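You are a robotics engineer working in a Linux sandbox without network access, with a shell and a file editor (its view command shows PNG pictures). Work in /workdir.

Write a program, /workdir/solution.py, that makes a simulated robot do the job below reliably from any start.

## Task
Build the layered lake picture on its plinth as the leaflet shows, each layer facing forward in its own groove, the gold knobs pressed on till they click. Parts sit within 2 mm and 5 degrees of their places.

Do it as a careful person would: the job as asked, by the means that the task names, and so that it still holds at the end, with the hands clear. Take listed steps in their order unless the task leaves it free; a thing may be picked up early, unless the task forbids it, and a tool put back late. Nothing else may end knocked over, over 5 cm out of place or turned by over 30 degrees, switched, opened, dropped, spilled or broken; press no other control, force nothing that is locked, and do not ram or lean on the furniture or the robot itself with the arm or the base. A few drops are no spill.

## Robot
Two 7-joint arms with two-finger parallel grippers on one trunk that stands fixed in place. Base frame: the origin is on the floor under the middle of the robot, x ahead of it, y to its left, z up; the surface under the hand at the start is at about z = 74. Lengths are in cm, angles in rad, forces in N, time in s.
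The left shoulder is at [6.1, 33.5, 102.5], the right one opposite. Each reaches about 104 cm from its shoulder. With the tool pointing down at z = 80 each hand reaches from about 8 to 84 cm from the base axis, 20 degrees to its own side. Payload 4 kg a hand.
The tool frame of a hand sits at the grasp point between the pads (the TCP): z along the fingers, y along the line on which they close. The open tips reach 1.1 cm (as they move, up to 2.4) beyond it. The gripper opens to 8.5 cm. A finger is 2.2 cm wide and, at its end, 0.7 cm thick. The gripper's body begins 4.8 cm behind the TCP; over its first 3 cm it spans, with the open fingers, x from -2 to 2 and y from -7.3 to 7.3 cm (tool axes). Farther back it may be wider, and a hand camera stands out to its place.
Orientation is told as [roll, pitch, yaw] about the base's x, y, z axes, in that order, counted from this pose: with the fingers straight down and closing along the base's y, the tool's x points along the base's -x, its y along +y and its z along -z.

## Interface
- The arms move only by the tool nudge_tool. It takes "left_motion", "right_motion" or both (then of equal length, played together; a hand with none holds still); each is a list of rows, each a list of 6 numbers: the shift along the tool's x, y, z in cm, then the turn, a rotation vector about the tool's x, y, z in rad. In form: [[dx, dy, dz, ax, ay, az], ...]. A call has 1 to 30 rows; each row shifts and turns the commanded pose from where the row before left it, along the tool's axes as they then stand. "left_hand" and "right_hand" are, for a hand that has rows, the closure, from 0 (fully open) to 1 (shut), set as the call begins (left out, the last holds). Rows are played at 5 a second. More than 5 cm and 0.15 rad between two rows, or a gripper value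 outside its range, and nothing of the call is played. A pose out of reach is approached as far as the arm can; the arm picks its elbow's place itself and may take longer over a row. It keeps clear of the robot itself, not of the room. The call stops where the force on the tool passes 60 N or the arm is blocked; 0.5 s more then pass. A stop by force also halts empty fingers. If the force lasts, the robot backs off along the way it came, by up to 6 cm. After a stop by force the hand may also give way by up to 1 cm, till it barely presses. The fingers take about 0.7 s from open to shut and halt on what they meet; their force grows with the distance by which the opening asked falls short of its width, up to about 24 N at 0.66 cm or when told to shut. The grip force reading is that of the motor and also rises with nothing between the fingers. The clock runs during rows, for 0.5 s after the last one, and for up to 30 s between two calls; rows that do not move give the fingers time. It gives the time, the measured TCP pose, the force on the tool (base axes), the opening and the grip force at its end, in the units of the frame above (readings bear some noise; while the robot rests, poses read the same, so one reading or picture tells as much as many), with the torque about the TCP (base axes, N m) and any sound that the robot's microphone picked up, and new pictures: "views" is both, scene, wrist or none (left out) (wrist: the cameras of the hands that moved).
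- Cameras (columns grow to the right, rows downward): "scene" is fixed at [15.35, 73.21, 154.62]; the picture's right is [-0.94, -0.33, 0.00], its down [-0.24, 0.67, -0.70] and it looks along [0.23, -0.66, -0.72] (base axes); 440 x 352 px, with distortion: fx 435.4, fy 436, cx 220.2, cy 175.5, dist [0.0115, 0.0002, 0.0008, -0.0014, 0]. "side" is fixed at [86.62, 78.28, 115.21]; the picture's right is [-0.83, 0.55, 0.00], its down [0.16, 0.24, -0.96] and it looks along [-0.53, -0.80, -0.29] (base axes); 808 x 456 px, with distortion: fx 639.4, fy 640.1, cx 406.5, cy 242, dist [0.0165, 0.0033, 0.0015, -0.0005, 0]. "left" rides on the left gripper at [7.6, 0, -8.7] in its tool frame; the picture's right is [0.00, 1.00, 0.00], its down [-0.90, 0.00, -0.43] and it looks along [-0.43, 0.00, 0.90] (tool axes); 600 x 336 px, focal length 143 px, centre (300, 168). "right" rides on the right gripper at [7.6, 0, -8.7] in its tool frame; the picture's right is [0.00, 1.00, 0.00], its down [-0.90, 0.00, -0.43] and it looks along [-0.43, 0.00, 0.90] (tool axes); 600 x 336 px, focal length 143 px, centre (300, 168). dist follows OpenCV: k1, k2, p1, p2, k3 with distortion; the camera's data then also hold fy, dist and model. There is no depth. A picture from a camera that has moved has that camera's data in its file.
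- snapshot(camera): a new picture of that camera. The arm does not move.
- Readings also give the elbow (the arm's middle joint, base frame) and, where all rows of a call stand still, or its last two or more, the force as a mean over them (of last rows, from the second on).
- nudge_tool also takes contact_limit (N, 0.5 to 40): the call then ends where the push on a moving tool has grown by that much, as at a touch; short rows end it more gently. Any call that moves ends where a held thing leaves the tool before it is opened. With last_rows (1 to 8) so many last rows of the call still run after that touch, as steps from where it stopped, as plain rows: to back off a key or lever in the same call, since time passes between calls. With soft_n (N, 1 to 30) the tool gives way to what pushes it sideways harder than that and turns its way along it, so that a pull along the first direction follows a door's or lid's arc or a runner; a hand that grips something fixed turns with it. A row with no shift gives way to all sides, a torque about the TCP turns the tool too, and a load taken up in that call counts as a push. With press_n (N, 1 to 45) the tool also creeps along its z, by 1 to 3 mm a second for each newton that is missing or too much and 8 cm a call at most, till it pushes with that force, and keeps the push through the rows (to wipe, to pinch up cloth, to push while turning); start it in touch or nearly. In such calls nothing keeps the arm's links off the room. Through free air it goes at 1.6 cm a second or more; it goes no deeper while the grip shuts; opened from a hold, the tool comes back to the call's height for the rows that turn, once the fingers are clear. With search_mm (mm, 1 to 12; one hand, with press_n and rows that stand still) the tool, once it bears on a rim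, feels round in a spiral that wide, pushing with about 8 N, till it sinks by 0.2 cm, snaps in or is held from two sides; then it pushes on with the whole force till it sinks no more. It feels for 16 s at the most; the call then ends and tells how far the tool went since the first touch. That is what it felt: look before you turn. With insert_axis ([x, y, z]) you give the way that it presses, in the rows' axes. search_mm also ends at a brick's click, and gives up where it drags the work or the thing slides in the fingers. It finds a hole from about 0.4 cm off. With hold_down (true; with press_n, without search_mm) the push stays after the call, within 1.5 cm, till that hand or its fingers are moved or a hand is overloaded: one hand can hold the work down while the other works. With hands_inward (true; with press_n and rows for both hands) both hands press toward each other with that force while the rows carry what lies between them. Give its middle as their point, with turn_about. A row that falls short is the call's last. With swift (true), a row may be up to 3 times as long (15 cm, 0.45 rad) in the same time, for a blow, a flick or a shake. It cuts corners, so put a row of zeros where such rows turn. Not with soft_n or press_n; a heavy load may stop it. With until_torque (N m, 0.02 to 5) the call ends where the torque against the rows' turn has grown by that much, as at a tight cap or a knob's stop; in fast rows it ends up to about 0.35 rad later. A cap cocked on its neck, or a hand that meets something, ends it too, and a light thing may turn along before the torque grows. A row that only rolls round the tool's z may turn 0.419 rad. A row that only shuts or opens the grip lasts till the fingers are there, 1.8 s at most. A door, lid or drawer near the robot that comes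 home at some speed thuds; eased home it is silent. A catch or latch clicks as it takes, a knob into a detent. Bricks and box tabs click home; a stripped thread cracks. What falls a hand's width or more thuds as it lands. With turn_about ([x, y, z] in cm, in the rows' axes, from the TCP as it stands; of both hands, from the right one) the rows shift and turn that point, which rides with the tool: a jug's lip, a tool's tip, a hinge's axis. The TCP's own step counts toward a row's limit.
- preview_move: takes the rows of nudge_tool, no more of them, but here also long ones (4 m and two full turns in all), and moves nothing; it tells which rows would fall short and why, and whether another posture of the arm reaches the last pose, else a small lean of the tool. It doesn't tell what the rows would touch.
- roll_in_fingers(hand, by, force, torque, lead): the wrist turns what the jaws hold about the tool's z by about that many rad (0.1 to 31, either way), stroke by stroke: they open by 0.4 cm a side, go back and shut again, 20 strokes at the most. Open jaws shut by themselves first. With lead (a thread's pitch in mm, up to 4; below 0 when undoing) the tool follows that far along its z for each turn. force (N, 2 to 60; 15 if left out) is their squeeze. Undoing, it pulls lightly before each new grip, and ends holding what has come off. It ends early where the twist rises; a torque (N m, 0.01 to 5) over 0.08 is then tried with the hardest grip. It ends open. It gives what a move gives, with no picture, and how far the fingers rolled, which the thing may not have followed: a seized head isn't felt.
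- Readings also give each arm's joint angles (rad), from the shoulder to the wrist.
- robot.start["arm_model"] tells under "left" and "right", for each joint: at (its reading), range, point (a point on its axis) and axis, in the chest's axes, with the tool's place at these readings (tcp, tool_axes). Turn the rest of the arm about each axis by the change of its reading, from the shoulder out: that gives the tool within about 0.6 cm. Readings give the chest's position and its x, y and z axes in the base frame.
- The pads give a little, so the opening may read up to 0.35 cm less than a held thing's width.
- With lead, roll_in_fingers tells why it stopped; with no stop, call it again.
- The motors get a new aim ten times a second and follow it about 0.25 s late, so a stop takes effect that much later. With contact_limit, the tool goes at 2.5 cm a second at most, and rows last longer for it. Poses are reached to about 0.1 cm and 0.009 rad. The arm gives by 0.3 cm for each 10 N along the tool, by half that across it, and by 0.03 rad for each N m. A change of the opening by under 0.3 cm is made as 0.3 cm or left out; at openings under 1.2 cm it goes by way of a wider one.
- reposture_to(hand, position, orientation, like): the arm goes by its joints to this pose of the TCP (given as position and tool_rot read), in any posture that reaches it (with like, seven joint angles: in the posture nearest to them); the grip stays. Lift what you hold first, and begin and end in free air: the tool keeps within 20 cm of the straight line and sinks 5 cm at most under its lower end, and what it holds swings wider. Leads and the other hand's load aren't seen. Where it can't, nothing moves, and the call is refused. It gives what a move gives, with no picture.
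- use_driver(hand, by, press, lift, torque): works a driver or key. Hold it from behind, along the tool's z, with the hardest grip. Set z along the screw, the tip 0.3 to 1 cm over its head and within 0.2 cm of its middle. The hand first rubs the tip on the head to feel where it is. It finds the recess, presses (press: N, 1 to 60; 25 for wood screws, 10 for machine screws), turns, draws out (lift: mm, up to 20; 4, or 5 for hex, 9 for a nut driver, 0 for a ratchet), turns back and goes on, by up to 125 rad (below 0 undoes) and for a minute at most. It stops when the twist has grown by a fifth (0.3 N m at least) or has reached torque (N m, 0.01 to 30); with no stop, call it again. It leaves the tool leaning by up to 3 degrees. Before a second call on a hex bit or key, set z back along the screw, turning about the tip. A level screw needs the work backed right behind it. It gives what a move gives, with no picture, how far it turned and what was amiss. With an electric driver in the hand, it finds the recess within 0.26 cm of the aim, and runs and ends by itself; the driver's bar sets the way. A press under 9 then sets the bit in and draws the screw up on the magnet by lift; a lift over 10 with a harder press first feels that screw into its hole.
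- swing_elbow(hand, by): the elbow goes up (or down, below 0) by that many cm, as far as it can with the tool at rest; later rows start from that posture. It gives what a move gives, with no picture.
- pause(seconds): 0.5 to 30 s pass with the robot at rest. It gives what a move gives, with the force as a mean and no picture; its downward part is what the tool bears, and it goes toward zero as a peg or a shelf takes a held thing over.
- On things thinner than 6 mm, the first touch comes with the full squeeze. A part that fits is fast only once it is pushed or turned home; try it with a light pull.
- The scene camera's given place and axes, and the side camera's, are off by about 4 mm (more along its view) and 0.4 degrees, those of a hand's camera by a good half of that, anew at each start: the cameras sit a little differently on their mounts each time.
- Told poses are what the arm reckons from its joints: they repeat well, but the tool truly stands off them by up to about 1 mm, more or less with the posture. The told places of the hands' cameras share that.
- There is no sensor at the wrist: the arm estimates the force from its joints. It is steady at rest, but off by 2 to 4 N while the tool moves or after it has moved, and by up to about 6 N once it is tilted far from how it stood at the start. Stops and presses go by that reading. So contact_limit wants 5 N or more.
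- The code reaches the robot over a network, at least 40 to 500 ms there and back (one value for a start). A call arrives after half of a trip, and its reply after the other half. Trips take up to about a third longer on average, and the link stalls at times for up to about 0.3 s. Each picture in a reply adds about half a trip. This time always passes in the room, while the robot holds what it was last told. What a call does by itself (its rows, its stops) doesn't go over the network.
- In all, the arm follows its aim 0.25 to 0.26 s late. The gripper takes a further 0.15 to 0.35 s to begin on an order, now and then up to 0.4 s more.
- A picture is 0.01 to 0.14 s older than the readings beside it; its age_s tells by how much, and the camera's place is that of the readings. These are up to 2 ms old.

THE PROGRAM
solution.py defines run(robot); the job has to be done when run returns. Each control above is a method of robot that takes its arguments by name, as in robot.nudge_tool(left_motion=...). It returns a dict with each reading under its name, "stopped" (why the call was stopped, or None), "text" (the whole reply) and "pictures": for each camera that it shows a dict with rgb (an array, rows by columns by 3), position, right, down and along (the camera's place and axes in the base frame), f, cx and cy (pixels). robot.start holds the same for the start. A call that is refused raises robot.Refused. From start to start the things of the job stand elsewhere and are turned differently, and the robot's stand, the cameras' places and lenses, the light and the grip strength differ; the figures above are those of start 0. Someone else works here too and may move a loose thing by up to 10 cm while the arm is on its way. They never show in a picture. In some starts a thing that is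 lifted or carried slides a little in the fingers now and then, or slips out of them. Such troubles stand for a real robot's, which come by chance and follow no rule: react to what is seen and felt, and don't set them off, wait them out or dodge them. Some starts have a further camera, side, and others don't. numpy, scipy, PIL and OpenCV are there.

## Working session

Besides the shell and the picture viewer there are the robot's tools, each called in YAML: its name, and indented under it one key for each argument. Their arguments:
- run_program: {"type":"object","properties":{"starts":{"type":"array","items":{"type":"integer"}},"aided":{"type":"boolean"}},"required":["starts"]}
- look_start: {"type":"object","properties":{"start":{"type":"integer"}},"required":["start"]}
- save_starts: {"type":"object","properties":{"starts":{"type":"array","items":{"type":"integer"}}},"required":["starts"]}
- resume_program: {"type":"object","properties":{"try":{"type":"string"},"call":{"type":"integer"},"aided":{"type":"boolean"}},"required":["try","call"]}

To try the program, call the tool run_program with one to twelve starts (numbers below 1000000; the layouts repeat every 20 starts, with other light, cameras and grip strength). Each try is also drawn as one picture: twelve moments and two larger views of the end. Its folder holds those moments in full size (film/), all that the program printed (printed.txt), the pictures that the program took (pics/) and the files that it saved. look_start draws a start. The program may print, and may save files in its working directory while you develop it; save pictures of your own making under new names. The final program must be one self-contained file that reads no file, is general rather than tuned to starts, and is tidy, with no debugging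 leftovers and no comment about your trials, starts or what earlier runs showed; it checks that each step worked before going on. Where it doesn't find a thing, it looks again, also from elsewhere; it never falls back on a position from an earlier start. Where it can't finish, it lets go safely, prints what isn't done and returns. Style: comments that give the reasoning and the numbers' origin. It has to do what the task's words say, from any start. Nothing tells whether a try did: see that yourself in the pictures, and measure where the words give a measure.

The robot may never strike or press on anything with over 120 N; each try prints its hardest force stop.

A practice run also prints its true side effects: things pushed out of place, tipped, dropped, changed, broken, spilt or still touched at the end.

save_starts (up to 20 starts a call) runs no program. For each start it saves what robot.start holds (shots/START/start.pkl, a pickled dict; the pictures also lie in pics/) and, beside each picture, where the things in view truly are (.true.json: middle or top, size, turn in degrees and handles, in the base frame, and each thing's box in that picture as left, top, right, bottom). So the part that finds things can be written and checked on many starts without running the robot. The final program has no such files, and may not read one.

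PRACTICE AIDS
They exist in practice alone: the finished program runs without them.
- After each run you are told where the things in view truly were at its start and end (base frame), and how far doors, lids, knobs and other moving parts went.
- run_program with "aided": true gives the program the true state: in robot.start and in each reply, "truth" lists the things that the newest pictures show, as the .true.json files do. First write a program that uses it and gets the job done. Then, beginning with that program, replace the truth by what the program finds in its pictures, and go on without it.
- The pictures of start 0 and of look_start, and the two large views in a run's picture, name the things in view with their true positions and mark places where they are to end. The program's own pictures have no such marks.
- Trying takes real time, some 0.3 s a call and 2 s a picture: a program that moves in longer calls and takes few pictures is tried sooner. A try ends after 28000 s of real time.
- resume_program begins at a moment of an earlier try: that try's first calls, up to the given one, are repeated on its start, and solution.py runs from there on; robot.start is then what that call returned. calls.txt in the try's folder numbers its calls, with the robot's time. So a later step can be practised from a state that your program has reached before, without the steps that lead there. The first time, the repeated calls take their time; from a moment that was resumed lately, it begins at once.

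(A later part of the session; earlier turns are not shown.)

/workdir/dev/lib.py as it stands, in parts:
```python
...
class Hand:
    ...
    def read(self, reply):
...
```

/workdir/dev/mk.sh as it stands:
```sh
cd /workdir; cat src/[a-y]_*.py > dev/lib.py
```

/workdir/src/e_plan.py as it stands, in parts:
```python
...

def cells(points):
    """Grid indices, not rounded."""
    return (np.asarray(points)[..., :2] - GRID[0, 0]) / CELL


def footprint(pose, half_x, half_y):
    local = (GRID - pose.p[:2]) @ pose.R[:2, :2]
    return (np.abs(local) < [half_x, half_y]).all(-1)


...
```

run_program:
  starts: [2,6,13,15,18,10,22,24,33,1,7,8]
  aided: true

```text
start 2: the program ran to its end; ended at 37 s after 23 calls; force stops 0; side effects: sb side0 is still touched; picture: runs/016_start2/film.png
truly, at the start (base frame, cm): picture plinth middle [39.2, 2.7, 75.2], turned 52.0 degrees; grooved frame side middle [51.5, -16.3, 81.5], turned -90.0 degrees; grooved frame side middle [51.5, -23.3, 81.5], turned -90.0 degrees; window mount middle [34.7, 27.9, 79.6], turned -88.0 degrees; reeds layer middle [42.3, 28.2, 79.6], turned -88.0 degrees; boat layer middle [49.9, 28.5, 79.6], turned -88.0 degrees; lake layer middle [30.9, 27.8, 79.6], turned -88.0 degrees; pines layer middle [53.7, 28.7, 79.6], turned -88.0 degrees; mountain layer middle [38.5, 28.1, 79.6], turned -88.0 degrees; sky layer middle [46.1, 28.4, 79.6], turned -88.0 degrees; open top plate middle [44.0, -31.3, 75.9], turned 0.0 degrees; pegged paper rose middle [32.3, -30.6, 76.1], turned 161.0 degrees; pegged paper rose middle [40.3, -16.8, 76.4], turned 44.0 degrees; gold knob middle [27.4, -25.5, 74.9], turned -102.0 degrees; gold knob middle [36.2, -9.6, 74.9], turned 178.0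 degrees; picture frame board middle [44.0, -23.5, 75.2], turned -90.0 degrees
truly, at the end (base frame, cm): picture plinth middle [39.2, 2.7, 75.2], turned 52.0 degrees; grooved frame side middle [42.3, 8.8, 85.4], turned -128.0 degrees; grooved frame side middle [51.5, -23.3, 81.5], turned -90.0 degrees; window mount middle [34.7, 27.9, 79.6], turned -88.0 degrees; reeds layer middle [42.3, 28.2, 79.6], turned -88.0 degrees; boat layer middle [49.9, 28.5, 79.6], turned -88.0 degrees; lake layer middle [30.9, 27.8, 79.6], turned -88.0 degrees; pines layer middle [53.7, 28.7, 79.6], turned -88.0 degrees; mountain layer middle [38.5, 28.1, 79.6], turned -88.0 degrees; sky layer middle [46.1, 28.4, 79.6], turned -88.0 degrees; open top plate middle [44.0, -31.3, 75.9], turned 0.0 degrees; pegged paper rose middle [32.3, -30.6, 76.1], turned 161.0 degrees; pegged paper rose middle [40.3, -16.8, 76.4], turned 44.0 degrees; gold knob middle [27.4, -25.5, 74.9], turned -102.0 degrees; gold knob middle [36.2, -9.6, 74.9], turned 178.0 degrees; picture layer board middle [42.3, 28.2, 75.0], turned -88.0 degrees
CRASH

start 6: the program ran to its end; ended at 43 s after 23 calls; force stops 0; side effects: sb side0 is still touched; picture: runs/016_start6/film.png
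truly, at the start (base frame, cm): picture plinth middle [55.6, 3.3, 75.2], turned 14.0 degrees; grooved frame side middle [60.3, -16.6, 81.5], turned -91.0 degrees; grooved frame side middle [60.1, -23.6, 81.5], turned -91.0 degrees; window mount middle [44.2, 26.6, 79.6], turned -93.0 degrees; reeds layer middle [51.8, 26.3, 79.6], turned -93.0 degrees; boat layer middle [59.4, 25.9, 79.6], turned -93.0 degrees; lake layer middle [40.4, 26.8, 79.6], turned -93.0 degrees; pines layer middle [63.2, 25.7, 79.6], turned -93.0 degrees; mountain layer middle [48.0, 26.4, 79.6], turned -93.0 degrees; sky layer middle [55.6, 26.1, 79.6], turned -93.0 degrees; open top plate middle [52.4, -31.4, 75.9], turned -1.0 degrees; pegged paper rose middle [49.5, -9.8, 74.8], turned 55.0 degrees; pegged paper rose middle [39.1, -25.8, 76.1], turned 37.0 degrees; gold knob middle [56.9, -9.7, 74.9], turned 174.0 degrees; gold knob middle [44.3, -9.8, 74.9], turned -2.0 degrees; picture frame board middle [52.6, -23.6, 75.2], turned -91.0 degrees
truly, at the end (base frame, cm): picture plinth middle [55.6, 3.3, 75.2], turned 14.0 degrees; grooved frame side middle [61.8, 6.3, 85.4], turned -166.0 degrees; grooved frame side middle [60.1, -23.6, 81.5], turned -91.0 degrees; window mount middle [44.2, 26.6, 79.6], turned -93.0 degrees; reeds layer middle [51.8, 26.3, 79.6], turned -93.0 degrees; boat layer middle [59.4, 25.9, 79.6], turned -93.0 degrees; lake layer middle [40.4, 26.8, 79.6], turned -93.0 degrees; pines layer middle [63.2, 25.7, 79.6], turned -93.0 degrees; mountain layer middle [48.0, 26.4, 79.6], turned -93.0 degrees; sky layer middle [55.6, 26.1, 79.6], turned -93.0 degrees; open top plate middle [52.4, -31.4, 75.9], turned -1.0 degrees; pegged paper rose middle [49.5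, -9.8, 74.8], turned 55.0 degrees; pegged paper rose middle [39.1, -25.8, 76.1], turned 37.0 degrees; gold knob middle [56.9, -9.7, 74.9], turned 174.0 degrees; gold knob middle [44.3, -9.8, 74.9], turned -2.0 degrees; lake picture leaflet middle [87.0, -1.2, 87.3], turned -85.0 degrees
CRASH

start 13: the program ran to its end; ended at 39 s after 25 calls; force stops 0; side effects: sb side0 is still touched; picture: runs/016_start13/film.png
truly, at the start (base frame, cm): picture plinth middle [43.8, 8.6, 75.2], turned -26.0 degrees; grooved frame side middle [46.9, -10.5, 81.5], turned -86.0 degrees; grooved frame side middle [47.3, -17.5, 81.5], turned -86.0 degrees; window mount middle [31.4, 33.5, 79.6], turned -90.0 degrees; reeds layer middle [39.0, 33.5, 79.6], turned -90.0 degrees; boat layer middle [46.6, 33.5, 79.6], turned -90.0 degrees; lake layer middle [27.6, 33.5, 79.6], turned -90.0 degrees; pines layer middle [50.4, 33.5, 79.6], turned -90.0 degrees; mountain layer middle [35.2, 33.5, 79.6], turned -90.0 degrees; sky layer middle [42.8, 33.5, 79.6], turned -90.0 degrees; open top plate middle [40.4, -26.0, 75.9], turned 4.0 degrees; pegged paper rose middle [24.6, -17.7, 74.8], turned -106.0 degrees; pegged paper rose middle [41.0, -19.3, 76.1], turned -12.0 degrees; gold knob middle [31.6, -16.5, 75.8], turned 115.0 degrees; gold knob middle [22.9, -6.1, 74.9], turned 84.0 degrees; picture layer board middle [39.0, 33.5, 75.0], turned -90.0 degrees
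truly, at the end (base frame, cm): picture plinth middle [43.8, 8.6, 75.2], turned -26.0 degrees; grooved frame side middle [38.3, 12.8, 85.3], turned -26.0 degrees; grooved frame side middle [47.3, -17.5, 81.5], turned -86.0 degrees; window mount middle [31.4, 33.5, 79.6], turned -90.0 degrees; reeds layer middle [39.0, 33.5, 79.6], turned -90.0 degrees; boat layer middle [46.6, 33.5, 79.6], turned -90.0 degrees; lake layer middle [27.6, 33.5, 79.6], turned -90.0 degrees; pines layer middle [50.4, 33.5, 79.6], turned -90.0 degrees; mountain layer middle [35.2, 33.5, 79.6], turned -90.0 degrees; sky layer middle [42.8, 33.5, 79.6], turned -90.0 degrees; open top plate middle [40.4, -26.0, 75.9], turned 4.0 degrees; pegged paper rose middle [24.6, -17.8, 74.8], turned -107.0 degrees; pegged paper rose middle [41.0, -19.3, 76.1], turned -12.0 degrees; gold knob middle [31.6, -16.5, 75.8], turned 115.0 degrees; gold knob middle [22.9, -6.1, 74.9], turned 84.0 degrees; picture layer board middle [39.0, 33.5, 75.0], turned -90.0 degrees
CRASH

start 15: the program ran to its end; ended at 50 s after 23 calls; force stops 0; side effects: sb side0 is still touched; picture: runs/016_start15/film.png
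truly, at the start (base frame, cm): picture plinth middle [38.6, 9.6, 75.2], turned 9.0 degrees; grooved frame side middle [46.5, -11.2, 81.5], turned -90.0 degrees; grooved frame side middle [46.5, -18.2, 81.5], turned -90.0 degrees; window mount middle [30.8, 32.2, 79.6], turned -94.0 degrees; reeds layer middle [38.4, 31.7, 79.6], turned -94.0 degrees; boat layer middle [46.0, 31.2, 79.6], turned -94.0 degrees; lake layer middle [27.0, 32.5, 79.6], turned -94.0 degrees; pines layer middle [49.7, 30.9, 79.6], turned -94.0 degrees; mountain layer middle [34.6, 32.0, 79.6], turned -94.0 degrees; sky layer middle [42.2, 31.4, 79.6], turned -94.0 degrees; open top plate middle [39.0, -26.3, 75.9], turned 0.0 degrees; pegged paper rose middle [38.9, -4.7, 74.8], turned -22.0 degrees; pegged paper rose middle [47.1, -1.3, 75.3], turned -145.0 degrees; gold knob middle [22.6, -10.1, 74.9], turned 88.0 degrees; gold knob middle [28.5, -8.1, 75.8], turned -158.0 degrees; lake picture leaflet middle [68.5, 0.4, 87.3], turned -85.0 degrees
truly, at the end (base frame, cm): picture plinth middle [38.6, 9.6, 75.2], turned 9.0 degrees; grooved frame side middle [45.0, 11.9, 85.4], turned -171.0 degrees; grooved frame side middle [46.5, -18.2, 81.5], turned -90.0 degrees; window mount middle [30.8, 32.2, 79.6], turned -94.0 degrees; reeds layer middle [38.4, 31.7, 79.6], turned -94.0 degrees; boat layer middle [46.0, 31.2, 79.6], turned -94.0 degrees; lake layer middle [27.0, 32.5, 79.6], turned -94.0 degrees; pines layer middle [49.7, 30.9, 79.6], turned -94.0 degrees; mountain layer middle [34.6, 32.0, 79.6], turned -94.0 degrees; sky layer middle [42.2, 31.4, 79.6], turned -94.0 degrees; open top plate middle [39.0, -26.3, 75.9], turned 0.0 degrees; pegged paper rose middle [38.9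, -4.7, 74.8], turned -22.0 degrees; pegged paper rose middle [47.1, -1.3, 75.3], turned -145.0 degrees; gold knob middle [22.6, -10.1, 74.9], turned 88.0 degrees; gold knob middle [28.5, -8.1, 75.8], turned -158.0 degrees; picture layer board middle [38.4, 31.7, 75.0], turned -94.0 degrees
CRASH

start 18: the program ran to its end; ended at 42 s after 23 calls; force stops 0; side effects: sb side0 is still touched; picture: runs/016_start18/film.png
truly, at the start (base frame, cm): picture plinth middle [48.6, -1.0, 75.2], turned 13.0 degrees; grooved frame side middle [56.5, -21.3, 81.5], turned -90.0 degrees; grooved frame side middle [56.5, -28.3, 81.5], turned -90.0 degrees; window mount middle [41.9, 21.4, 79.6], turned -86.0 degrees; reeds layer middle [49.5, 21.9, 79.6], turned -86.0 degrees; boat layer middle [57.0, 22.4, 79.6], turned -86.0 degrees; lake layer middle [38.1, 21.1, 79.6], turned -86.0 degrees; pines layer middle [60.8, 22.6, 79.6], turned -86.0 degrees; mountain layer middle [45.7, 21.6, 79.6], turned -86.0 degrees; sky layer middle [53.2, 22.1, 79.6], turned -86.0 degrees; open top plate middle [49.0, -36.3, 75.9], turned 0.0 degrees; pegged paper rose middle [47.2, -12.1, 75.3], turned -15.0 degrees; pegged paper rose middle [35.8, -35.2, 76.1], turned 10.0 degrees; gold knob middle [34.1, -26.8, 75.0], turned -112.0 degrees; gold knob middle [48.4, -27.7, 75.8], turned 93.0 degrees; picture layer board middle [49.5, 21.9, 75.0], turned -86.0 degrees
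truly, at the end (base frame, cm): picture plinth middle [48.6, -1.0, 75.2], turned 13.0 degrees; grooved frame side middle [54.8, 1.8, 85.4], turned -167.0 degrees; grooved frame side middle [56.5, -28.3, 81.5], turned -90.0 degrees; window mount middle [41.9, 21.4, 79.6], turned -86.0 degrees; reeds layer middle [49.5, 21.9, 79.6], turned -86.0 degrees; boat layer middle [57.0, 22.4, 79.6], turned -86.0 degrees; lake layer middle [38.1, 21.1, 79.6], turned -86.0 degrees; pines layer middle [60.8, 22.6, 79.6], turned -86.0 degrees; mountain layer middle [45.7, 21.6, 79.6], turned -86.0 degrees; sky layer middle [53.2, 22.1, 79.6], turned -86.0 degrees; open top plate middle [49.0, -36.3, 75.9], turned 0.0 degrees; pegged paper rose middle [47.2, -12.1, 75.3], turned -15.0 degrees; pegged paper rose middle [35.8, -35.2, 76.1], turned 10.0 degrees; gold knob middle [34.1, -26.8, 75.0], turned -112.0 degrees; gold knob middle [48.4, -27.7, 75.8], turned 93.0 degrees; picture layer board middle [49.5, 21.9, 75.0], turned -86.0 degrees
CRASH

start 10: the program ran to its end; ended at 39 s after 23 calls; force stops 0; side effects: sb side0 is still touched; picture: runs/016_start10/film.png
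truly, at the start (base frame, cm): picture plinth middle [35.7, -5.6, 75.2], turned 179.0 degrees; grooved frame side middle [46.5, -21.2, 81.5], turned -90.0 degrees; grooved frame side middle [46.5, -28.2, 81.5], turned -90.0 degrees; window mount middle [30.4, 19.9, 79.6], turned -92.0 degrees; reeds layer middle [38.0, 19.6, 79.6], turned -92.0 degrees; boat layer middle [45.6, 19.3, 79.6], turned -92.0 degrees; lake layer middle [26.6, 20.1, 79.6], turned -92.0 degrees; pines layer middle [49.4, 19.1, 79.6], turned -92.0 degrees; mountain layer middle [34.2, 19.8, 79.6], turned -92.0 degrees; sky layer middle [41.8, 19.5, 79.6], turned -92.0 degrees; open top plate middle [39.0, -36.3, 75.9], turned 0.0 degrees; pegged paper rose middle [36.7, -18.5, 75.6], turned -39.0 degrees; pegged paper rose middle [29.5, -22.9, 76.1], turned -134.0 degrees; gold knob middle [26.9, -31.1, 75.8], turned -34.0 degrees; gold knob middle [40.5, -16.1, 75.8], turned 152.0 degrees; lake picture leaflet middle [69.6, -5.3, 87.3], turned -95.0 degrees
truly, at the end (base frame, cm): picture plinth middle [35.7, -5.6, 75.2], turned 179.0 degrees; grooved frame side middle [28.8, -6.9, 85.4], turned -1.0 degrees; grooved frame side middle [46.5, -28.2, 81.5], turned -90.0 degrees; window mount middle [30.4, 19.9, 79.6], turned -92.0 degrees; reeds layer middle [38.0, 19.6, 79.6], turned -92.0 degrees; boat layer middle [45.6, 19.3, 79.6], turned -92.0 degrees; lake layer middle [26.6, 20.1, 79.6], turned -92.0 degrees; pines layer middle [49.4, 19.1, 79.6], turned -92.0 degrees; mountain layer middle [34.2, 19.8, 79.6], turned -92.0 degrees; sky layer middle [41.8, 19.5, 79.6], turned -92.0 degrees; open top plate middle [39.0, -36.3, 75.9], turned 0.0 degrees; pegged paper rose middle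 [36.7, -18.5, 75.6], turned -39.0 degrees; pegged paper rose middle [29.5, -22.9, 76.1], turned -134.0 degrees; gold knob middle [26.9, -31.1, 75.8], turned -34.0 degrees; gold knob middle [40.5, -16.1, 75.8], turned 152.0 degrees; picture frame board middle [39.0, -28.5, 75.2], turned -90.0 degrees
CRASH

start 22: the program ran to its end; ended at 41 s after 23 calls; force stops 0; side effects: sb side0 is still touched; picture: runs/016_start22/film.png
truly, at the start (base frame, cm): picture plinth middle [39.2, 2.7, 75.2], turned 52.0 degrees; grooved frame side middle [51.5, -16.3, 81.5], turned -90.0 degrees; grooved frame side middle [51.5, -23.3, 81.5], turned -90.0 degrees; window mount middle [34.7, 27.9, 79.6], turned -88.0 degrees; reeds layer middle [42.3, 28.2, 79.6], turned -88.0 degrees; boat layer middle [49.9, 28.5, 79.6], turned -88.0 degrees; lake layer middle [30.9, 27.8, 79.6], turned -88.0 degrees; pines layer middle [53.7, 28.7, 79.6], turned -88.0 degrees; mountain layer middle [38.5, 28.1, 79.6], turned -88.0 degrees; sky layer middle [46.1, 28.4, 79.6], turned -88.0 degrees; open top plate middle [44.0, -31.3, 75.9], turned 0.0 degrees; pegged paper rose middle [32.3, -30.6, 76.1], turned 161.0 degrees; pegged paper rose middle [40.3, -16.8, 76.4], turned 44.0 degrees; gold knob middle [27.4, -25.5, 74.9], turned -102.0 degrees; gold knob middle [36.2, -9.6, 74.9], turned 178.0 degrees; picture layer board middle [42.3, 28.2, 75.0], turned -88.0 degrees
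truly, at the end (base frame, cm): picture plinth middle [39.2, 2.7, 75.2], turned 52.0 degrees; grooved frame side middle [42.1, 8.9, 84.8], turned -127.0 degrees; grooved frame side middle [51.5, -23.3, 81.5], turned -90.0 degrees; window mount middle [34.7, 27.9, 79.6], turned -88.0 degrees; reeds layer middle [42.3, 28.2, 79.6], turned -88.0 degrees; boat layer middle [49.9, 28.5, 79.6], turned -88.0 degrees; lake layer middle [30.9, 27.8, 79.6], turned -88.0 degrees; pines layer middle [53.7, 28.7, 79.6], turned -88.0 degrees; mountain layer middle [38.5, 28.1, 79.6], turned -88.0 degrees; sky layer middle [46.1, 28.4, 79.6], turned -88.0 degrees; open top plate middle [44.0, -31.3, 75.9], turned 0.0 degrees; pegged paper rose middle [32.3, -30.6, 76.1], turned 161.0 degrees; pegged paper rose middle [40.3, -16.8, 76.4], turned 44.0 degrees; gold knob middle [27.4, -25.5, 74.9], turned -102.0 degrees; gold knob middle [36.2, -9.6, 74.9], turned 178.0 degrees; picture layer board middle [42.3, 28.2, 75.0], turned -88.0 degrees
CRASH

start 24: the program ran to its end; ended at 42 s after 23 calls; force stops 0; side effects: sb side0 is still touched; picture: runs/016_start24/film.png
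truly, at the start (base frame, cm): picture plinth middle [42.7, -3.2, 75.2], turned 119.0 degrees; grooved frame side middle [46.5, -22.0, 81.5], turned -91.0 degrees; grooved frame side middle [46.4, -29.0, 81.5], turned -91.0 degrees; window mount middle [31.4, 23.5, 79.6], turned -90.0 degrees; reeds layer middle [39.0, 23.5, 79.6], turned -90.0 degrees; boat layer middle [46.6, 23.5, 79.6], turned -90.0 degrees; lake layer middle [27.6, 23.5, 79.6], turned -90.0 degrees; pines layer middle [50.4, 23.5, 79.6], turned -90.0 degrees; mountain layer middle [35.2, 23.5, 79.6], turned -90.0 degrees; sky layer middle [42.8, 23.5, 79.6], turned -90.0 degrees; open top plate middle [38.8, -36.9, 75.9], turned -1.0 degrees; pegged paper rose middle [30.1, -19.9, 76.4], turned -35.0 degrees; pegged paper rose middle [40.1, -23.4, 76.1], turned 178.0 degrees; gold knob middle [26.5, -30.8, 75.8], turned 90.0 degrees; gold knob middle [29.0, -10.8, 75.0], turned 160.0 degrees; lake picture leaflet middle [67.5, -10.8, 87.3], turned -82.0 degrees
truly, at the end (base frame, cm): picture plinth middle [42.7, -3.2, 75.2], turned 119.0 degrees; grooved frame side middle [38.1, 1.9, 85.5], turned -61.0 degrees; grooved frame side middle [46.4, -29.0, 81.5], turned -91.0 degrees; window mount middle [31.4, 23.5, 79.6], turned -90.0 degrees; reeds layer middle [39.0, 23.5, 79.6], turned -90.0 degrees; boat layer middle [46.6, 23.5, 79.6], turned -90.0 degrees; lake layer middle [27.6, 23.5, 79.6], turned -90.0 degrees; pines layer middle [50.4, 23.5, 79.6], turned -90.0 degrees; mountain layer middle [35.2, 23.5, 79.6], turned -90.0 degrees; sky layer middle [42.8, 23.5, 79.6], turned -90.0 degrees; open top plate middle [38.8, -36.9, 75.9], turned -1.0 degrees; pegged paper rose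 middle [30.1, -19.9, 76.4], turned -35.0 degrees; pegged paper rose middle [40.1, -23.4, 76.1], turned 178.0 degrees; gold knob middle [26.5, -30.8, 75.8], turned 90.0 degrees; gold knob middle [29.0, -10.8, 75.0], turned 160.0 degrees; picture layer board middle [39.0, 23.5, 75.0], turned -90.0 degrees
CRASH

start 33: the program ran to its end; ended at 42 s after 23 calls; force stops 0; side effects: sb side1 is still touched; picture: runs/016_start33/film.png
truly, at the start (base frame, cm): picture plinth middle [43.8, 8.6, 75.2], turned -26.0 degrees; grooved frame side middle [46.9, -10.5, 81.5], turned -86.0 degrees; grooved frame side middle [47.3, -17.5, 81.5], turned -86.0 degrees; window mount middle [31.4, 33.5, 79.6], turned -90.0 degrees; reeds layer middle [39.0, 33.5, 79.6], turned -90.0 degrees; boat layer middle [46.6, 33.5, 79.6], turned -90.0 degrees; lake layer middle [27.6, 33.5, 79.6], turned -90.0 degrees; pines layer middle [50.4, 33.5, 79.6], turned -90.0 degrees; mountain layer middle [35.2, 33.5, 79.6], turned -90.0 degrees; sky layer middle [42.8, 33.5, 79.6], turned -90.0 degrees; open top plate middle [40.4, -26.0, 75.9], turned 4.0 degrees; pegged paper rose middle [24.6, -17.7, 74.8], turned -106.0 degrees; pegged paper rose middle [41.1, -19.2, 76.1], turned -12.0 degrees; gold knob middle [31.6, -16.5, 75.8], turned 115.0 degrees; gold knob middle [22.9, -6.1, 74.9], turned 84.0 degrees; picture frame board middle [39.9, -18.2, 75.2], turned -86.0 degrees
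truly, at the end (base frame, cm): picture plinth middle [43.8, 8.6, 75.2], turned -26.0 degrees; grooved frame side middle [46.9, -10.5, 81.5], turned -86.0 degrees; grooved frame side middle [38.3, 12.8, 85.5], turned -26.0 degrees; window mount middle [31.4, 33.5, 79.6], turned -90.0 degrees; reeds layer middle [39.0, 33.5, 79.6], turned -90.0 degrees; boat layer middle [46.6, 33.5, 79.6], turned -90.0 degrees; lake layer middle [27.6, 33.5, 79.6], turned -90.0 degrees; pines layer middle [50.4, 33.5, 79.6], turned -90.0 degrees; mountain layer middle [35.2, 33.5, 79.6], turned -90.0 degrees; sky layer middle [42.8, 33.5, 79.6], turned -90.0 degrees; open top plate middle [40.4, -26.0, 75.9], turned 4.0 degrees; pegged paper rose middle [24.6, -17.8, 74.8], turned -107.0 degrees; pegged paper rose middle [41.1, -19.2, 76.1], turned -12.0 degrees; gold knob middle [31.6, -16.5, 75.8], turned 115.0 degrees; gold knob middle [22.9, -6.1, 74.9], turned 84.0 degrees; picture layer board middle [39.0, 33.5, 75.0], turned -90.0 degrees
CRASH

start 1: the program ran to its end; ended at 35 s after 22 calls; force stops 0; side effects: sb side0 is still touched; picture: runs/016_start1/film.png
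truly, at the start (base frame, cm): picture plinth middle [55.5, 1.6, 75.2], turned 80.0 degrees; grooved frame side middle [61.5, -16.3, 81.5], turned -90.0 degrees; grooved frame side middle [61.5, -23.3, 81.5], turned -90.0 degrees; window mount middle [45.2, 28.3, 79.6], turned -92.0 degrees; reeds layer middle [52.8, 28.1, 79.6], turned -92.0 degrees; boat layer middle [60.4, 27.9, 79.6], turned -92.0 degrees; lake layer middle [41.4, 28.4, 79.6], turned -92.0 degrees; pines layer middle [64.2, 27.8, 79.6], turned -92.0 degrees; mountain layer middle [49.0, 28.2, 79.6], turned -92.0 degrees; sky layer middle [56.6, 28.0, 79.6], turned -92.0 degrees; open top plate middle [54.0, -31.3, 75.9], turned 0.0 degrees; pegged paper rose middle [46.0, -15.5, 76.1], turned -56.0 degrees; pegged paper rose middle [40.1, -28.7, 76.1], turned -170.0 degrees; gold knob middle [52.9, -11.4, 75.8], turned -52.0 degrees; gold knob middle [40.9, -20.1, 75.8], turned 16.0 degrees; picture layer board middle [52.8, 28.1, 75.0], turned -92.0 degrees
truly, at the end (base frame, cm): picture plinth middle [55.5, 1.6, 75.2], turned 80.0 degrees; grooved frame side middle [55.2, 8.4, 85.2], turned -100.0 degrees; grooved frame side middle [61.5, -23.3, 81.5], turned -90.0 degrees; window mount middle [45.2, 28.3, 79.6], turned -92.0 degrees; reeds layer middle [52.8, 28.1, 79.6], turned -92.0 degrees; boat layer middle [60.4, 27.9, 79.6], turned -92.0 degrees; lake layer middle [41.4, 28.4, 79.6], turned -92.0 degrees; pines layer middle [64.2, 27.8, 79.6], turned -92.0 degrees; mountain layer middle [49.0, 28.2, 79.6], turned -92.0 degrees; sky layer middle [56.6, 28.0, 79.6], turned -92.0 degrees; open top plate middle [54.0, -31.3, 75.9], turned 0.0 degrees; pegged paper rose middle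 [46.0, -15.5, 76.1], turned -56.0 degrees; pegged paper rose middle [40.1, -28.7, 76.1], turned -170.0 degrees; gold knob middle [52.9, -11.4, 75.8], turned -52.0 degrees; gold knob middle [40.9, -20.1, 75.8], turned 16.0 degrees; picture layer board middle [52.8, 28.1, 75.0], turned -92.0 degrees
CRASH

start 7: the program ran to its end; ended at 43 s after 23 calls; force stops 0; side effects: sb side0 is still touched; picture: runs/016_start7/film.png
truly, at the start (base frame, cm): picture plinth middle [42.9, -12.7, 75.2], turned 57.0 degrees; grooved frame side middle [51.9, -31.2, 81.5], turned -89.0 degrees; grooved frame side middle [52.0, -38.2, 81.5], turned -89.0 degrees; window mount middle [36.4, 13.5, 79.6], turned -90.0 degrees; reeds layer middle [44.0, 13.5, 79.6], turned -90.0 degrees; boat layer middle [51.6, 13.5, 79.6], turned -90.0 degrees; lake layer middle [32.6, 13.5, 79.6], turned -90.0 degrees; pines layer middle [55.4, 13.5, 79.6], turned -90.0 degrees; mountain layer middle [40.2, 13.5, 79.6], turned -90.0 degrees; sky layer middle [47.8, 13.5, 79.6], turned -90.0 degrees; open top plate middle [44.7, -46.4, 75.9], turned 1.0 degrees; pegged paper rose middle [35.3, -36.0, 76.1], turned -10.0 degrees; pegged paper rose middle [59.0, -21.7, 75.3], turned 18.0 degrees; gold knob middle [32.7, -44.8, 75.8], turned 143.0 degrees; gold knob middle [45.6, -26.6, 75.8], turned 178.0 degrees; picture layer board middle [44.0, 13.5, 75.0], turned -90.0 degrees
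truly, at the end (base frame, cm): picture plinth middle [42.9, -12.7, 75.2], turned 57.0 degrees; grooved frame side middle [45.4, -6.4, 85.4], turned -123.0 degrees; grooved frame side middle [52.0, -38.2, 81.5], turned -89.0 degrees; window mount middle [36.4, 13.5, 79.6], turned -90.0 degrees; reeds layer middle [44.0, 13.5, 79.6], turned -90.0 degrees; boat layer middle [51.6, 13.5, 79.6], turned -90.0 degrees; lake layer middle [32.6, 13.5, 79.6], turned -90.0 degrees; pines layer middle [55.4, 13.5, 79.6], turned -90.0 degrees; mountain layer middle [40.2, 13.5, 79.6], turned -90.0 degrees; sky layer middle [47.8, 13.5, 79.6], turned -90.0 degrees; open top plate middle [44.7, -46.4, 75.9], turned 1.0 degrees; pegged paper rose middle [35.3, -36.0, 76.1], turned -10.0 degrees; pegged paper rose middle [59.0, -21.7, 75.3], turned 18.0 degrees; gold knob middle [32.6, -44.8, 75.8], turned 143.0 degrees; gold knob middle [45.6, -26.6, 75.8], turned 178.0 degrees; picture layer board middle [44.0, 13.5, 75.0], turned -90.0 degrees
CRASH

start 8: the program ran to its end; ended at 38 s after 22 calls; force stops 0; side effects: sb side0 is still touched; picture: runs/016_start8/film.png
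truly, at the start (base frame, cm): picture plinth middle [52.0, -2.4, 75.2], turned -83.0 degrees; grooved frame side middle [56.5, -21.2, 81.5], turned -90.0 degrees; grooved frame side middle [56.5, -28.2, 81.5], turned -90.0 degrees; window mount middle [39.2, 23.5, 79.6], turned -88.0 degrees; reeds layer middle [46.8, 23.8, 79.6], turned -88.0 degrees; boat layer middle [54.4, 24.0, 79.6], turned -88.0 degrees; lake layer middle [35.4, 23.4, 79.6], turned -88.0 degrees; pines layer middle [58.2, 24.1, 79.6], turned -88.0 degrees; mountain layer middle [43.0, 23.7, 79.6], turned -88.0 degrees; sky layer middle [50.6, 23.9, 79.6], turned -88.0 degrees; open top plate middle [49.0, -36.3, 75.9], turned 0.0 degrees; pegged paper rose middle [47.8, -25.7, 76.1], turned 95.0 degrees; pegged paper rose middle [34.1, -21.6, 75.3], turned -17.0 degrees; gold knob middle [38.0, -10.4, 75.0], turned 126.0 degrees; gold knob middle [36.0, -35.5, 75.8], turned 106.0 degrees; picture layer board middle [46.8, 23.8, 75.0], turned -88.0 degrees
truly, at the end (base frame, cm): picture plinth middle [52.0, -2.4, 75.2], turned -83.0 degrees; grooved frame side middle [52.6, 4.4, 85.4], turned -83.0 degrees; grooved frame side middle [56.5, -28.2, 81.5], turned -90.0 degrees; window mount middle [39.2, 23.5, 79.6], turned -88.0 degrees; reeds layer middle [46.8, 23.8, 79.6], turned -88.0 degrees; boat layer middle [54.4, 24.0, 79.6], turned -88.0 degrees; lake layer middle [35.4, 23.4, 79.6], turned -88.0 degrees; pines layer middle [58.2, 24.1, 79.6], turned -88.0 degrees; mountain layer middle [43.0, 23.7, 79.6], turned -88.0 degrees; sky layer middle [50.6, 23.9, 79.6], turned -88.0 degrees; open top plate middle [49.0, -36.3, 75.9], turned 0.0 degrees; pegged paper rose middle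 [47.8, -25.7, 76.1], turned 95.0 degrees; pegged paper rose middle [34.1, -21.6, 75.3], turned -17.0 degrees; gold knob middle [38.0, -10.4, 75.0], turned 126.0 degrees; gold knob middle [36.0, -35.5, 75.8], turned 106.0 degrees; picture layer board middle [46.8, 23.8, 75.0], turned -88.0 degrees
CRASH
```

```bash
cd /workdir && tail -22 runs/016_start8/notes.txt | cut -c1-200
```

```text
== set_side () right 9 t16
  board [ 49.  -28.5  74.8] 0.0 0.8242266774177551
  side [ 56.8 -27.9  76.4] 0.57 [0.15 0.32]
  side [ 56.8 -21.3  76.4] 0.55 [0.05 0.44]
side seen 6 [-0.28 -0.13  0.  ] [ 0.06 -0.23 -0.02] 74 74
  ~true in hand 7 grooved frame side [-0.22 -0.11  4.06] tilt 0
  ~true in hand 8 grooved frame side [-0.23 -0.08  4.08] tilt 0
  plinth 8 [-0.03 -0.03  0.05] -0.04 [0.02 0.03] 101 101
Traceback (most recent call last):
  File "solution.py", line 1951, in run
    try: Builder(robot).build()
         ~~~~~~~~~~~~~~~~~~~~^^
  File "solution.py", line 1893, in build
    self.attempt(*step)
    ~~~~~~~~~~~~^^^^^^^
  File "solution.py", line 1869, in attempt
    return step(hand, *arguments)
  File "solution.py", line 1411, in set_side
    hand.move(home.shifted(-sign * 0.5 * self.plinth.R[:, 0]).raised(TENON + 2.5))
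                            ^^^^
NameError: name 'sign' is not defined
```

```bash
cd /workdir && cat > dev/lint.py <<'E'
import ast,builtins,symtable,sys,re
f=sys.argv[1] if len(sys.argv)>1 else 'solution.py'; src=open(f).read(); tree=ast.parse(src)
top=symtable.symtable(src,f,'exec'); known={s.get_name() for s in top.get_symbols() if s.is_assigned() or s.is_imported() or s.is_namespace()}|set(dir(builtins))
def walk(t):
    for s in t.get_symbols():
        if s.is_referenced() and s.is_global() and s.get_name() not in known: print('UNDEFINED',s.get_name(),'in',t.get_name(),t.get_lineno())
        if t.get_type()=='function' and s.is_local() and not s.is_referenced() and not s.get_name().startswith(('_','.')) and s.get_name()!='self' and not any(s.get_name() in [x.get_name() for x in c.get_symbols() if x.is_free()] for c in kids(t)): print('unused local',s.get_name(),'in',t.get_name(),t.get_lineno())
    for c in t.get_children(): walk(c)
def kids(t):
    for c in t.get_children(): yield c; yield from kids(c)
walk(top)
stored={n.attr for n in ast.walk(tree) if isinstance(n,ast.Attribute) and isinstance(n.ctx,ast.Store)}
defs={n.name for n in ast.walk(tree) if isinstance(n,(ast.FunctionDef,ast.ClassDef))}
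cls={t.id for c in ast.walk(tree) if isinstance(c,ast.ClassDef) for a in c.body if isinstance(a,ast.Assign) for x in a.targets for t in ast.walk(x) if isinstance(t,ast.Name)}
loads=[n for n in ast.walk(tree) if isinstance(n,ast.Attribute) and isinstance(n.ctx,ast.Load)]
for n in loads:
    if isinstance(n.value,ast.Name) and n.value.id in('self','hand','kind','view','fit','outline','Knob') and n.attr not in stored|defs|cls: print('NO ATTRIBUTE',n.value.id,n.attr,n.lineno)
used={n.attr for n in loads}|{n.id for n in ast.walk(tree) if isinstance(n,ast.Name) and isinstance(n.ctx,ast.Load)}
print('never used:',sorted(x for x in (defs|stored|cls|(known-set(dir(builtins))))-used if not x.startswith('__')))
# argument counts of calls to own functions and methods
sig={}
for c in ast.walk(tree):
    if isinstance(c,(ast.Module,ast.ClassDef)):
        for d in c.body:
            if isinstance(d,ast.FunctionDef):
                k=isinstance(c,ast.ClassDef) and not any(getattr(x,'id','')=='staticmethod' for x in d.decorator_list)
                a=d.args; n=len(a.args)-k; sig.setdefault(d.name,[]).append((n-len(a.defaults),99 if a.vararg else n))
for n in ast.walk(tree):
    if isinstance(n,ast.Call) and not any(isinstance(a,ast.Starred) for a in n.args):
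        name=n.func.id if isinstance(n.func,ast.Name) else n.func.attr if isinstance(n.func,ast.Attribute) and getattr(n.func.value,'id','')!='np' else None
        if name in sig and not any(lo<=len(n.args)+len(n.keywords) and len(n.args)<=hi for lo,hi in sig[name]): print('ARGS',name,n.lineno)
E
sed -i 's/hand.move(home.shifted(-sign \* 0.5 \* self.plinth.R\[:, 0\]).raised(TENON + 2.5))/hand.move(home.shifted(0.5 * (self.plinth * slot).R[:, 0]).raised(TENON + 2.5))/' src/m_builder.py
cat > dev/b.sh <<'E'
cd /workdir; sh dev/mk.sh; cat dev/lib.py dev/rec.py dev/${1:-e9}.py > solution.py; python3 dev/lint.py
E
sh dev/b.sh
```

```text
unused local boxes in __init__ 569
unused local screened in __init__ 569
unused local i in __init__ 569
unused local top in find_sides 868
unused local a in find_plate 891
unused local b in find_plate 891
unused local top in find_rack 900
unused local angle in rings 933
unused local count in small_spots 1077
unused local spacing in filled 1099
unused local spacing in pattern 1169
unused local x in lambda 1191
unused local place in park 1212
unused local poses in easiest 1236
unused local point in look_down 1242
unused local lowest in look_down 1242
unused local x in lambda 1301
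unused local hand in board_views 1340
unused local tints in read_rack 1427
unused local fingers in plan_carry 1654
unused local grip in plan_carry 1654
unused local free in plan_carry 1654
NO ATTRIBUTE fit shape 842
NO ATTRIBUTE fit argmax 842
never used: ['TRUTH', 'cells', 'os', 'run', 'truth']
ARGS inv 649
ARGS inv 674
ARGS inv 698
ARGS inv 416
ARGS inv 439
ARGS inv 612
ARGS inv 916
ARGS inv 711
ARGS inv 1141
ARGS inv 985
ARGS inv 1760
ARGS inv 1943
ARGS inv 595
ARGS inv 1088
```

```bash
cd /workdir && python3 - <<'E'
s=open('dev/lint.py').read()
s='\n'.join(l for l in s.split('\n') if 'unused local' not in l)
s=s.replace("if name in sig and","if name in sig and name!='inv' and").replace("'view','fit',","'view',")
s+='''
for d in ast.walk(tree):
    if isinstance(d,ast.FunctionDef):
        st={n.id for n in ast.walk(d) if isinstance(n,ast.Name) and isinstance(n.ctx,ast.Store)}|{a.arg for a in d.args.args}
        ld={n.id for n in ast.walk(d) if isinstance(n,ast.Name) and isinstance(n.ctx,ast.Load)}
        if st-ld-{'_','self'}: print('unused in',d.name,st-ld-{'_','self'})
'''
open('dev/lint.py','w').write(s)
s=open('src/e_plan.py').read()
i=s.index('def cells('); j=s.index('def footprint(')
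open('src/e_plan.py','w').write(s[:i]+s[j:])
E
sh dev/b.sh
```

```text
never used: ['TRUTH', 'os', 'run', 'truth']
unused in small_spots {'count'}
```

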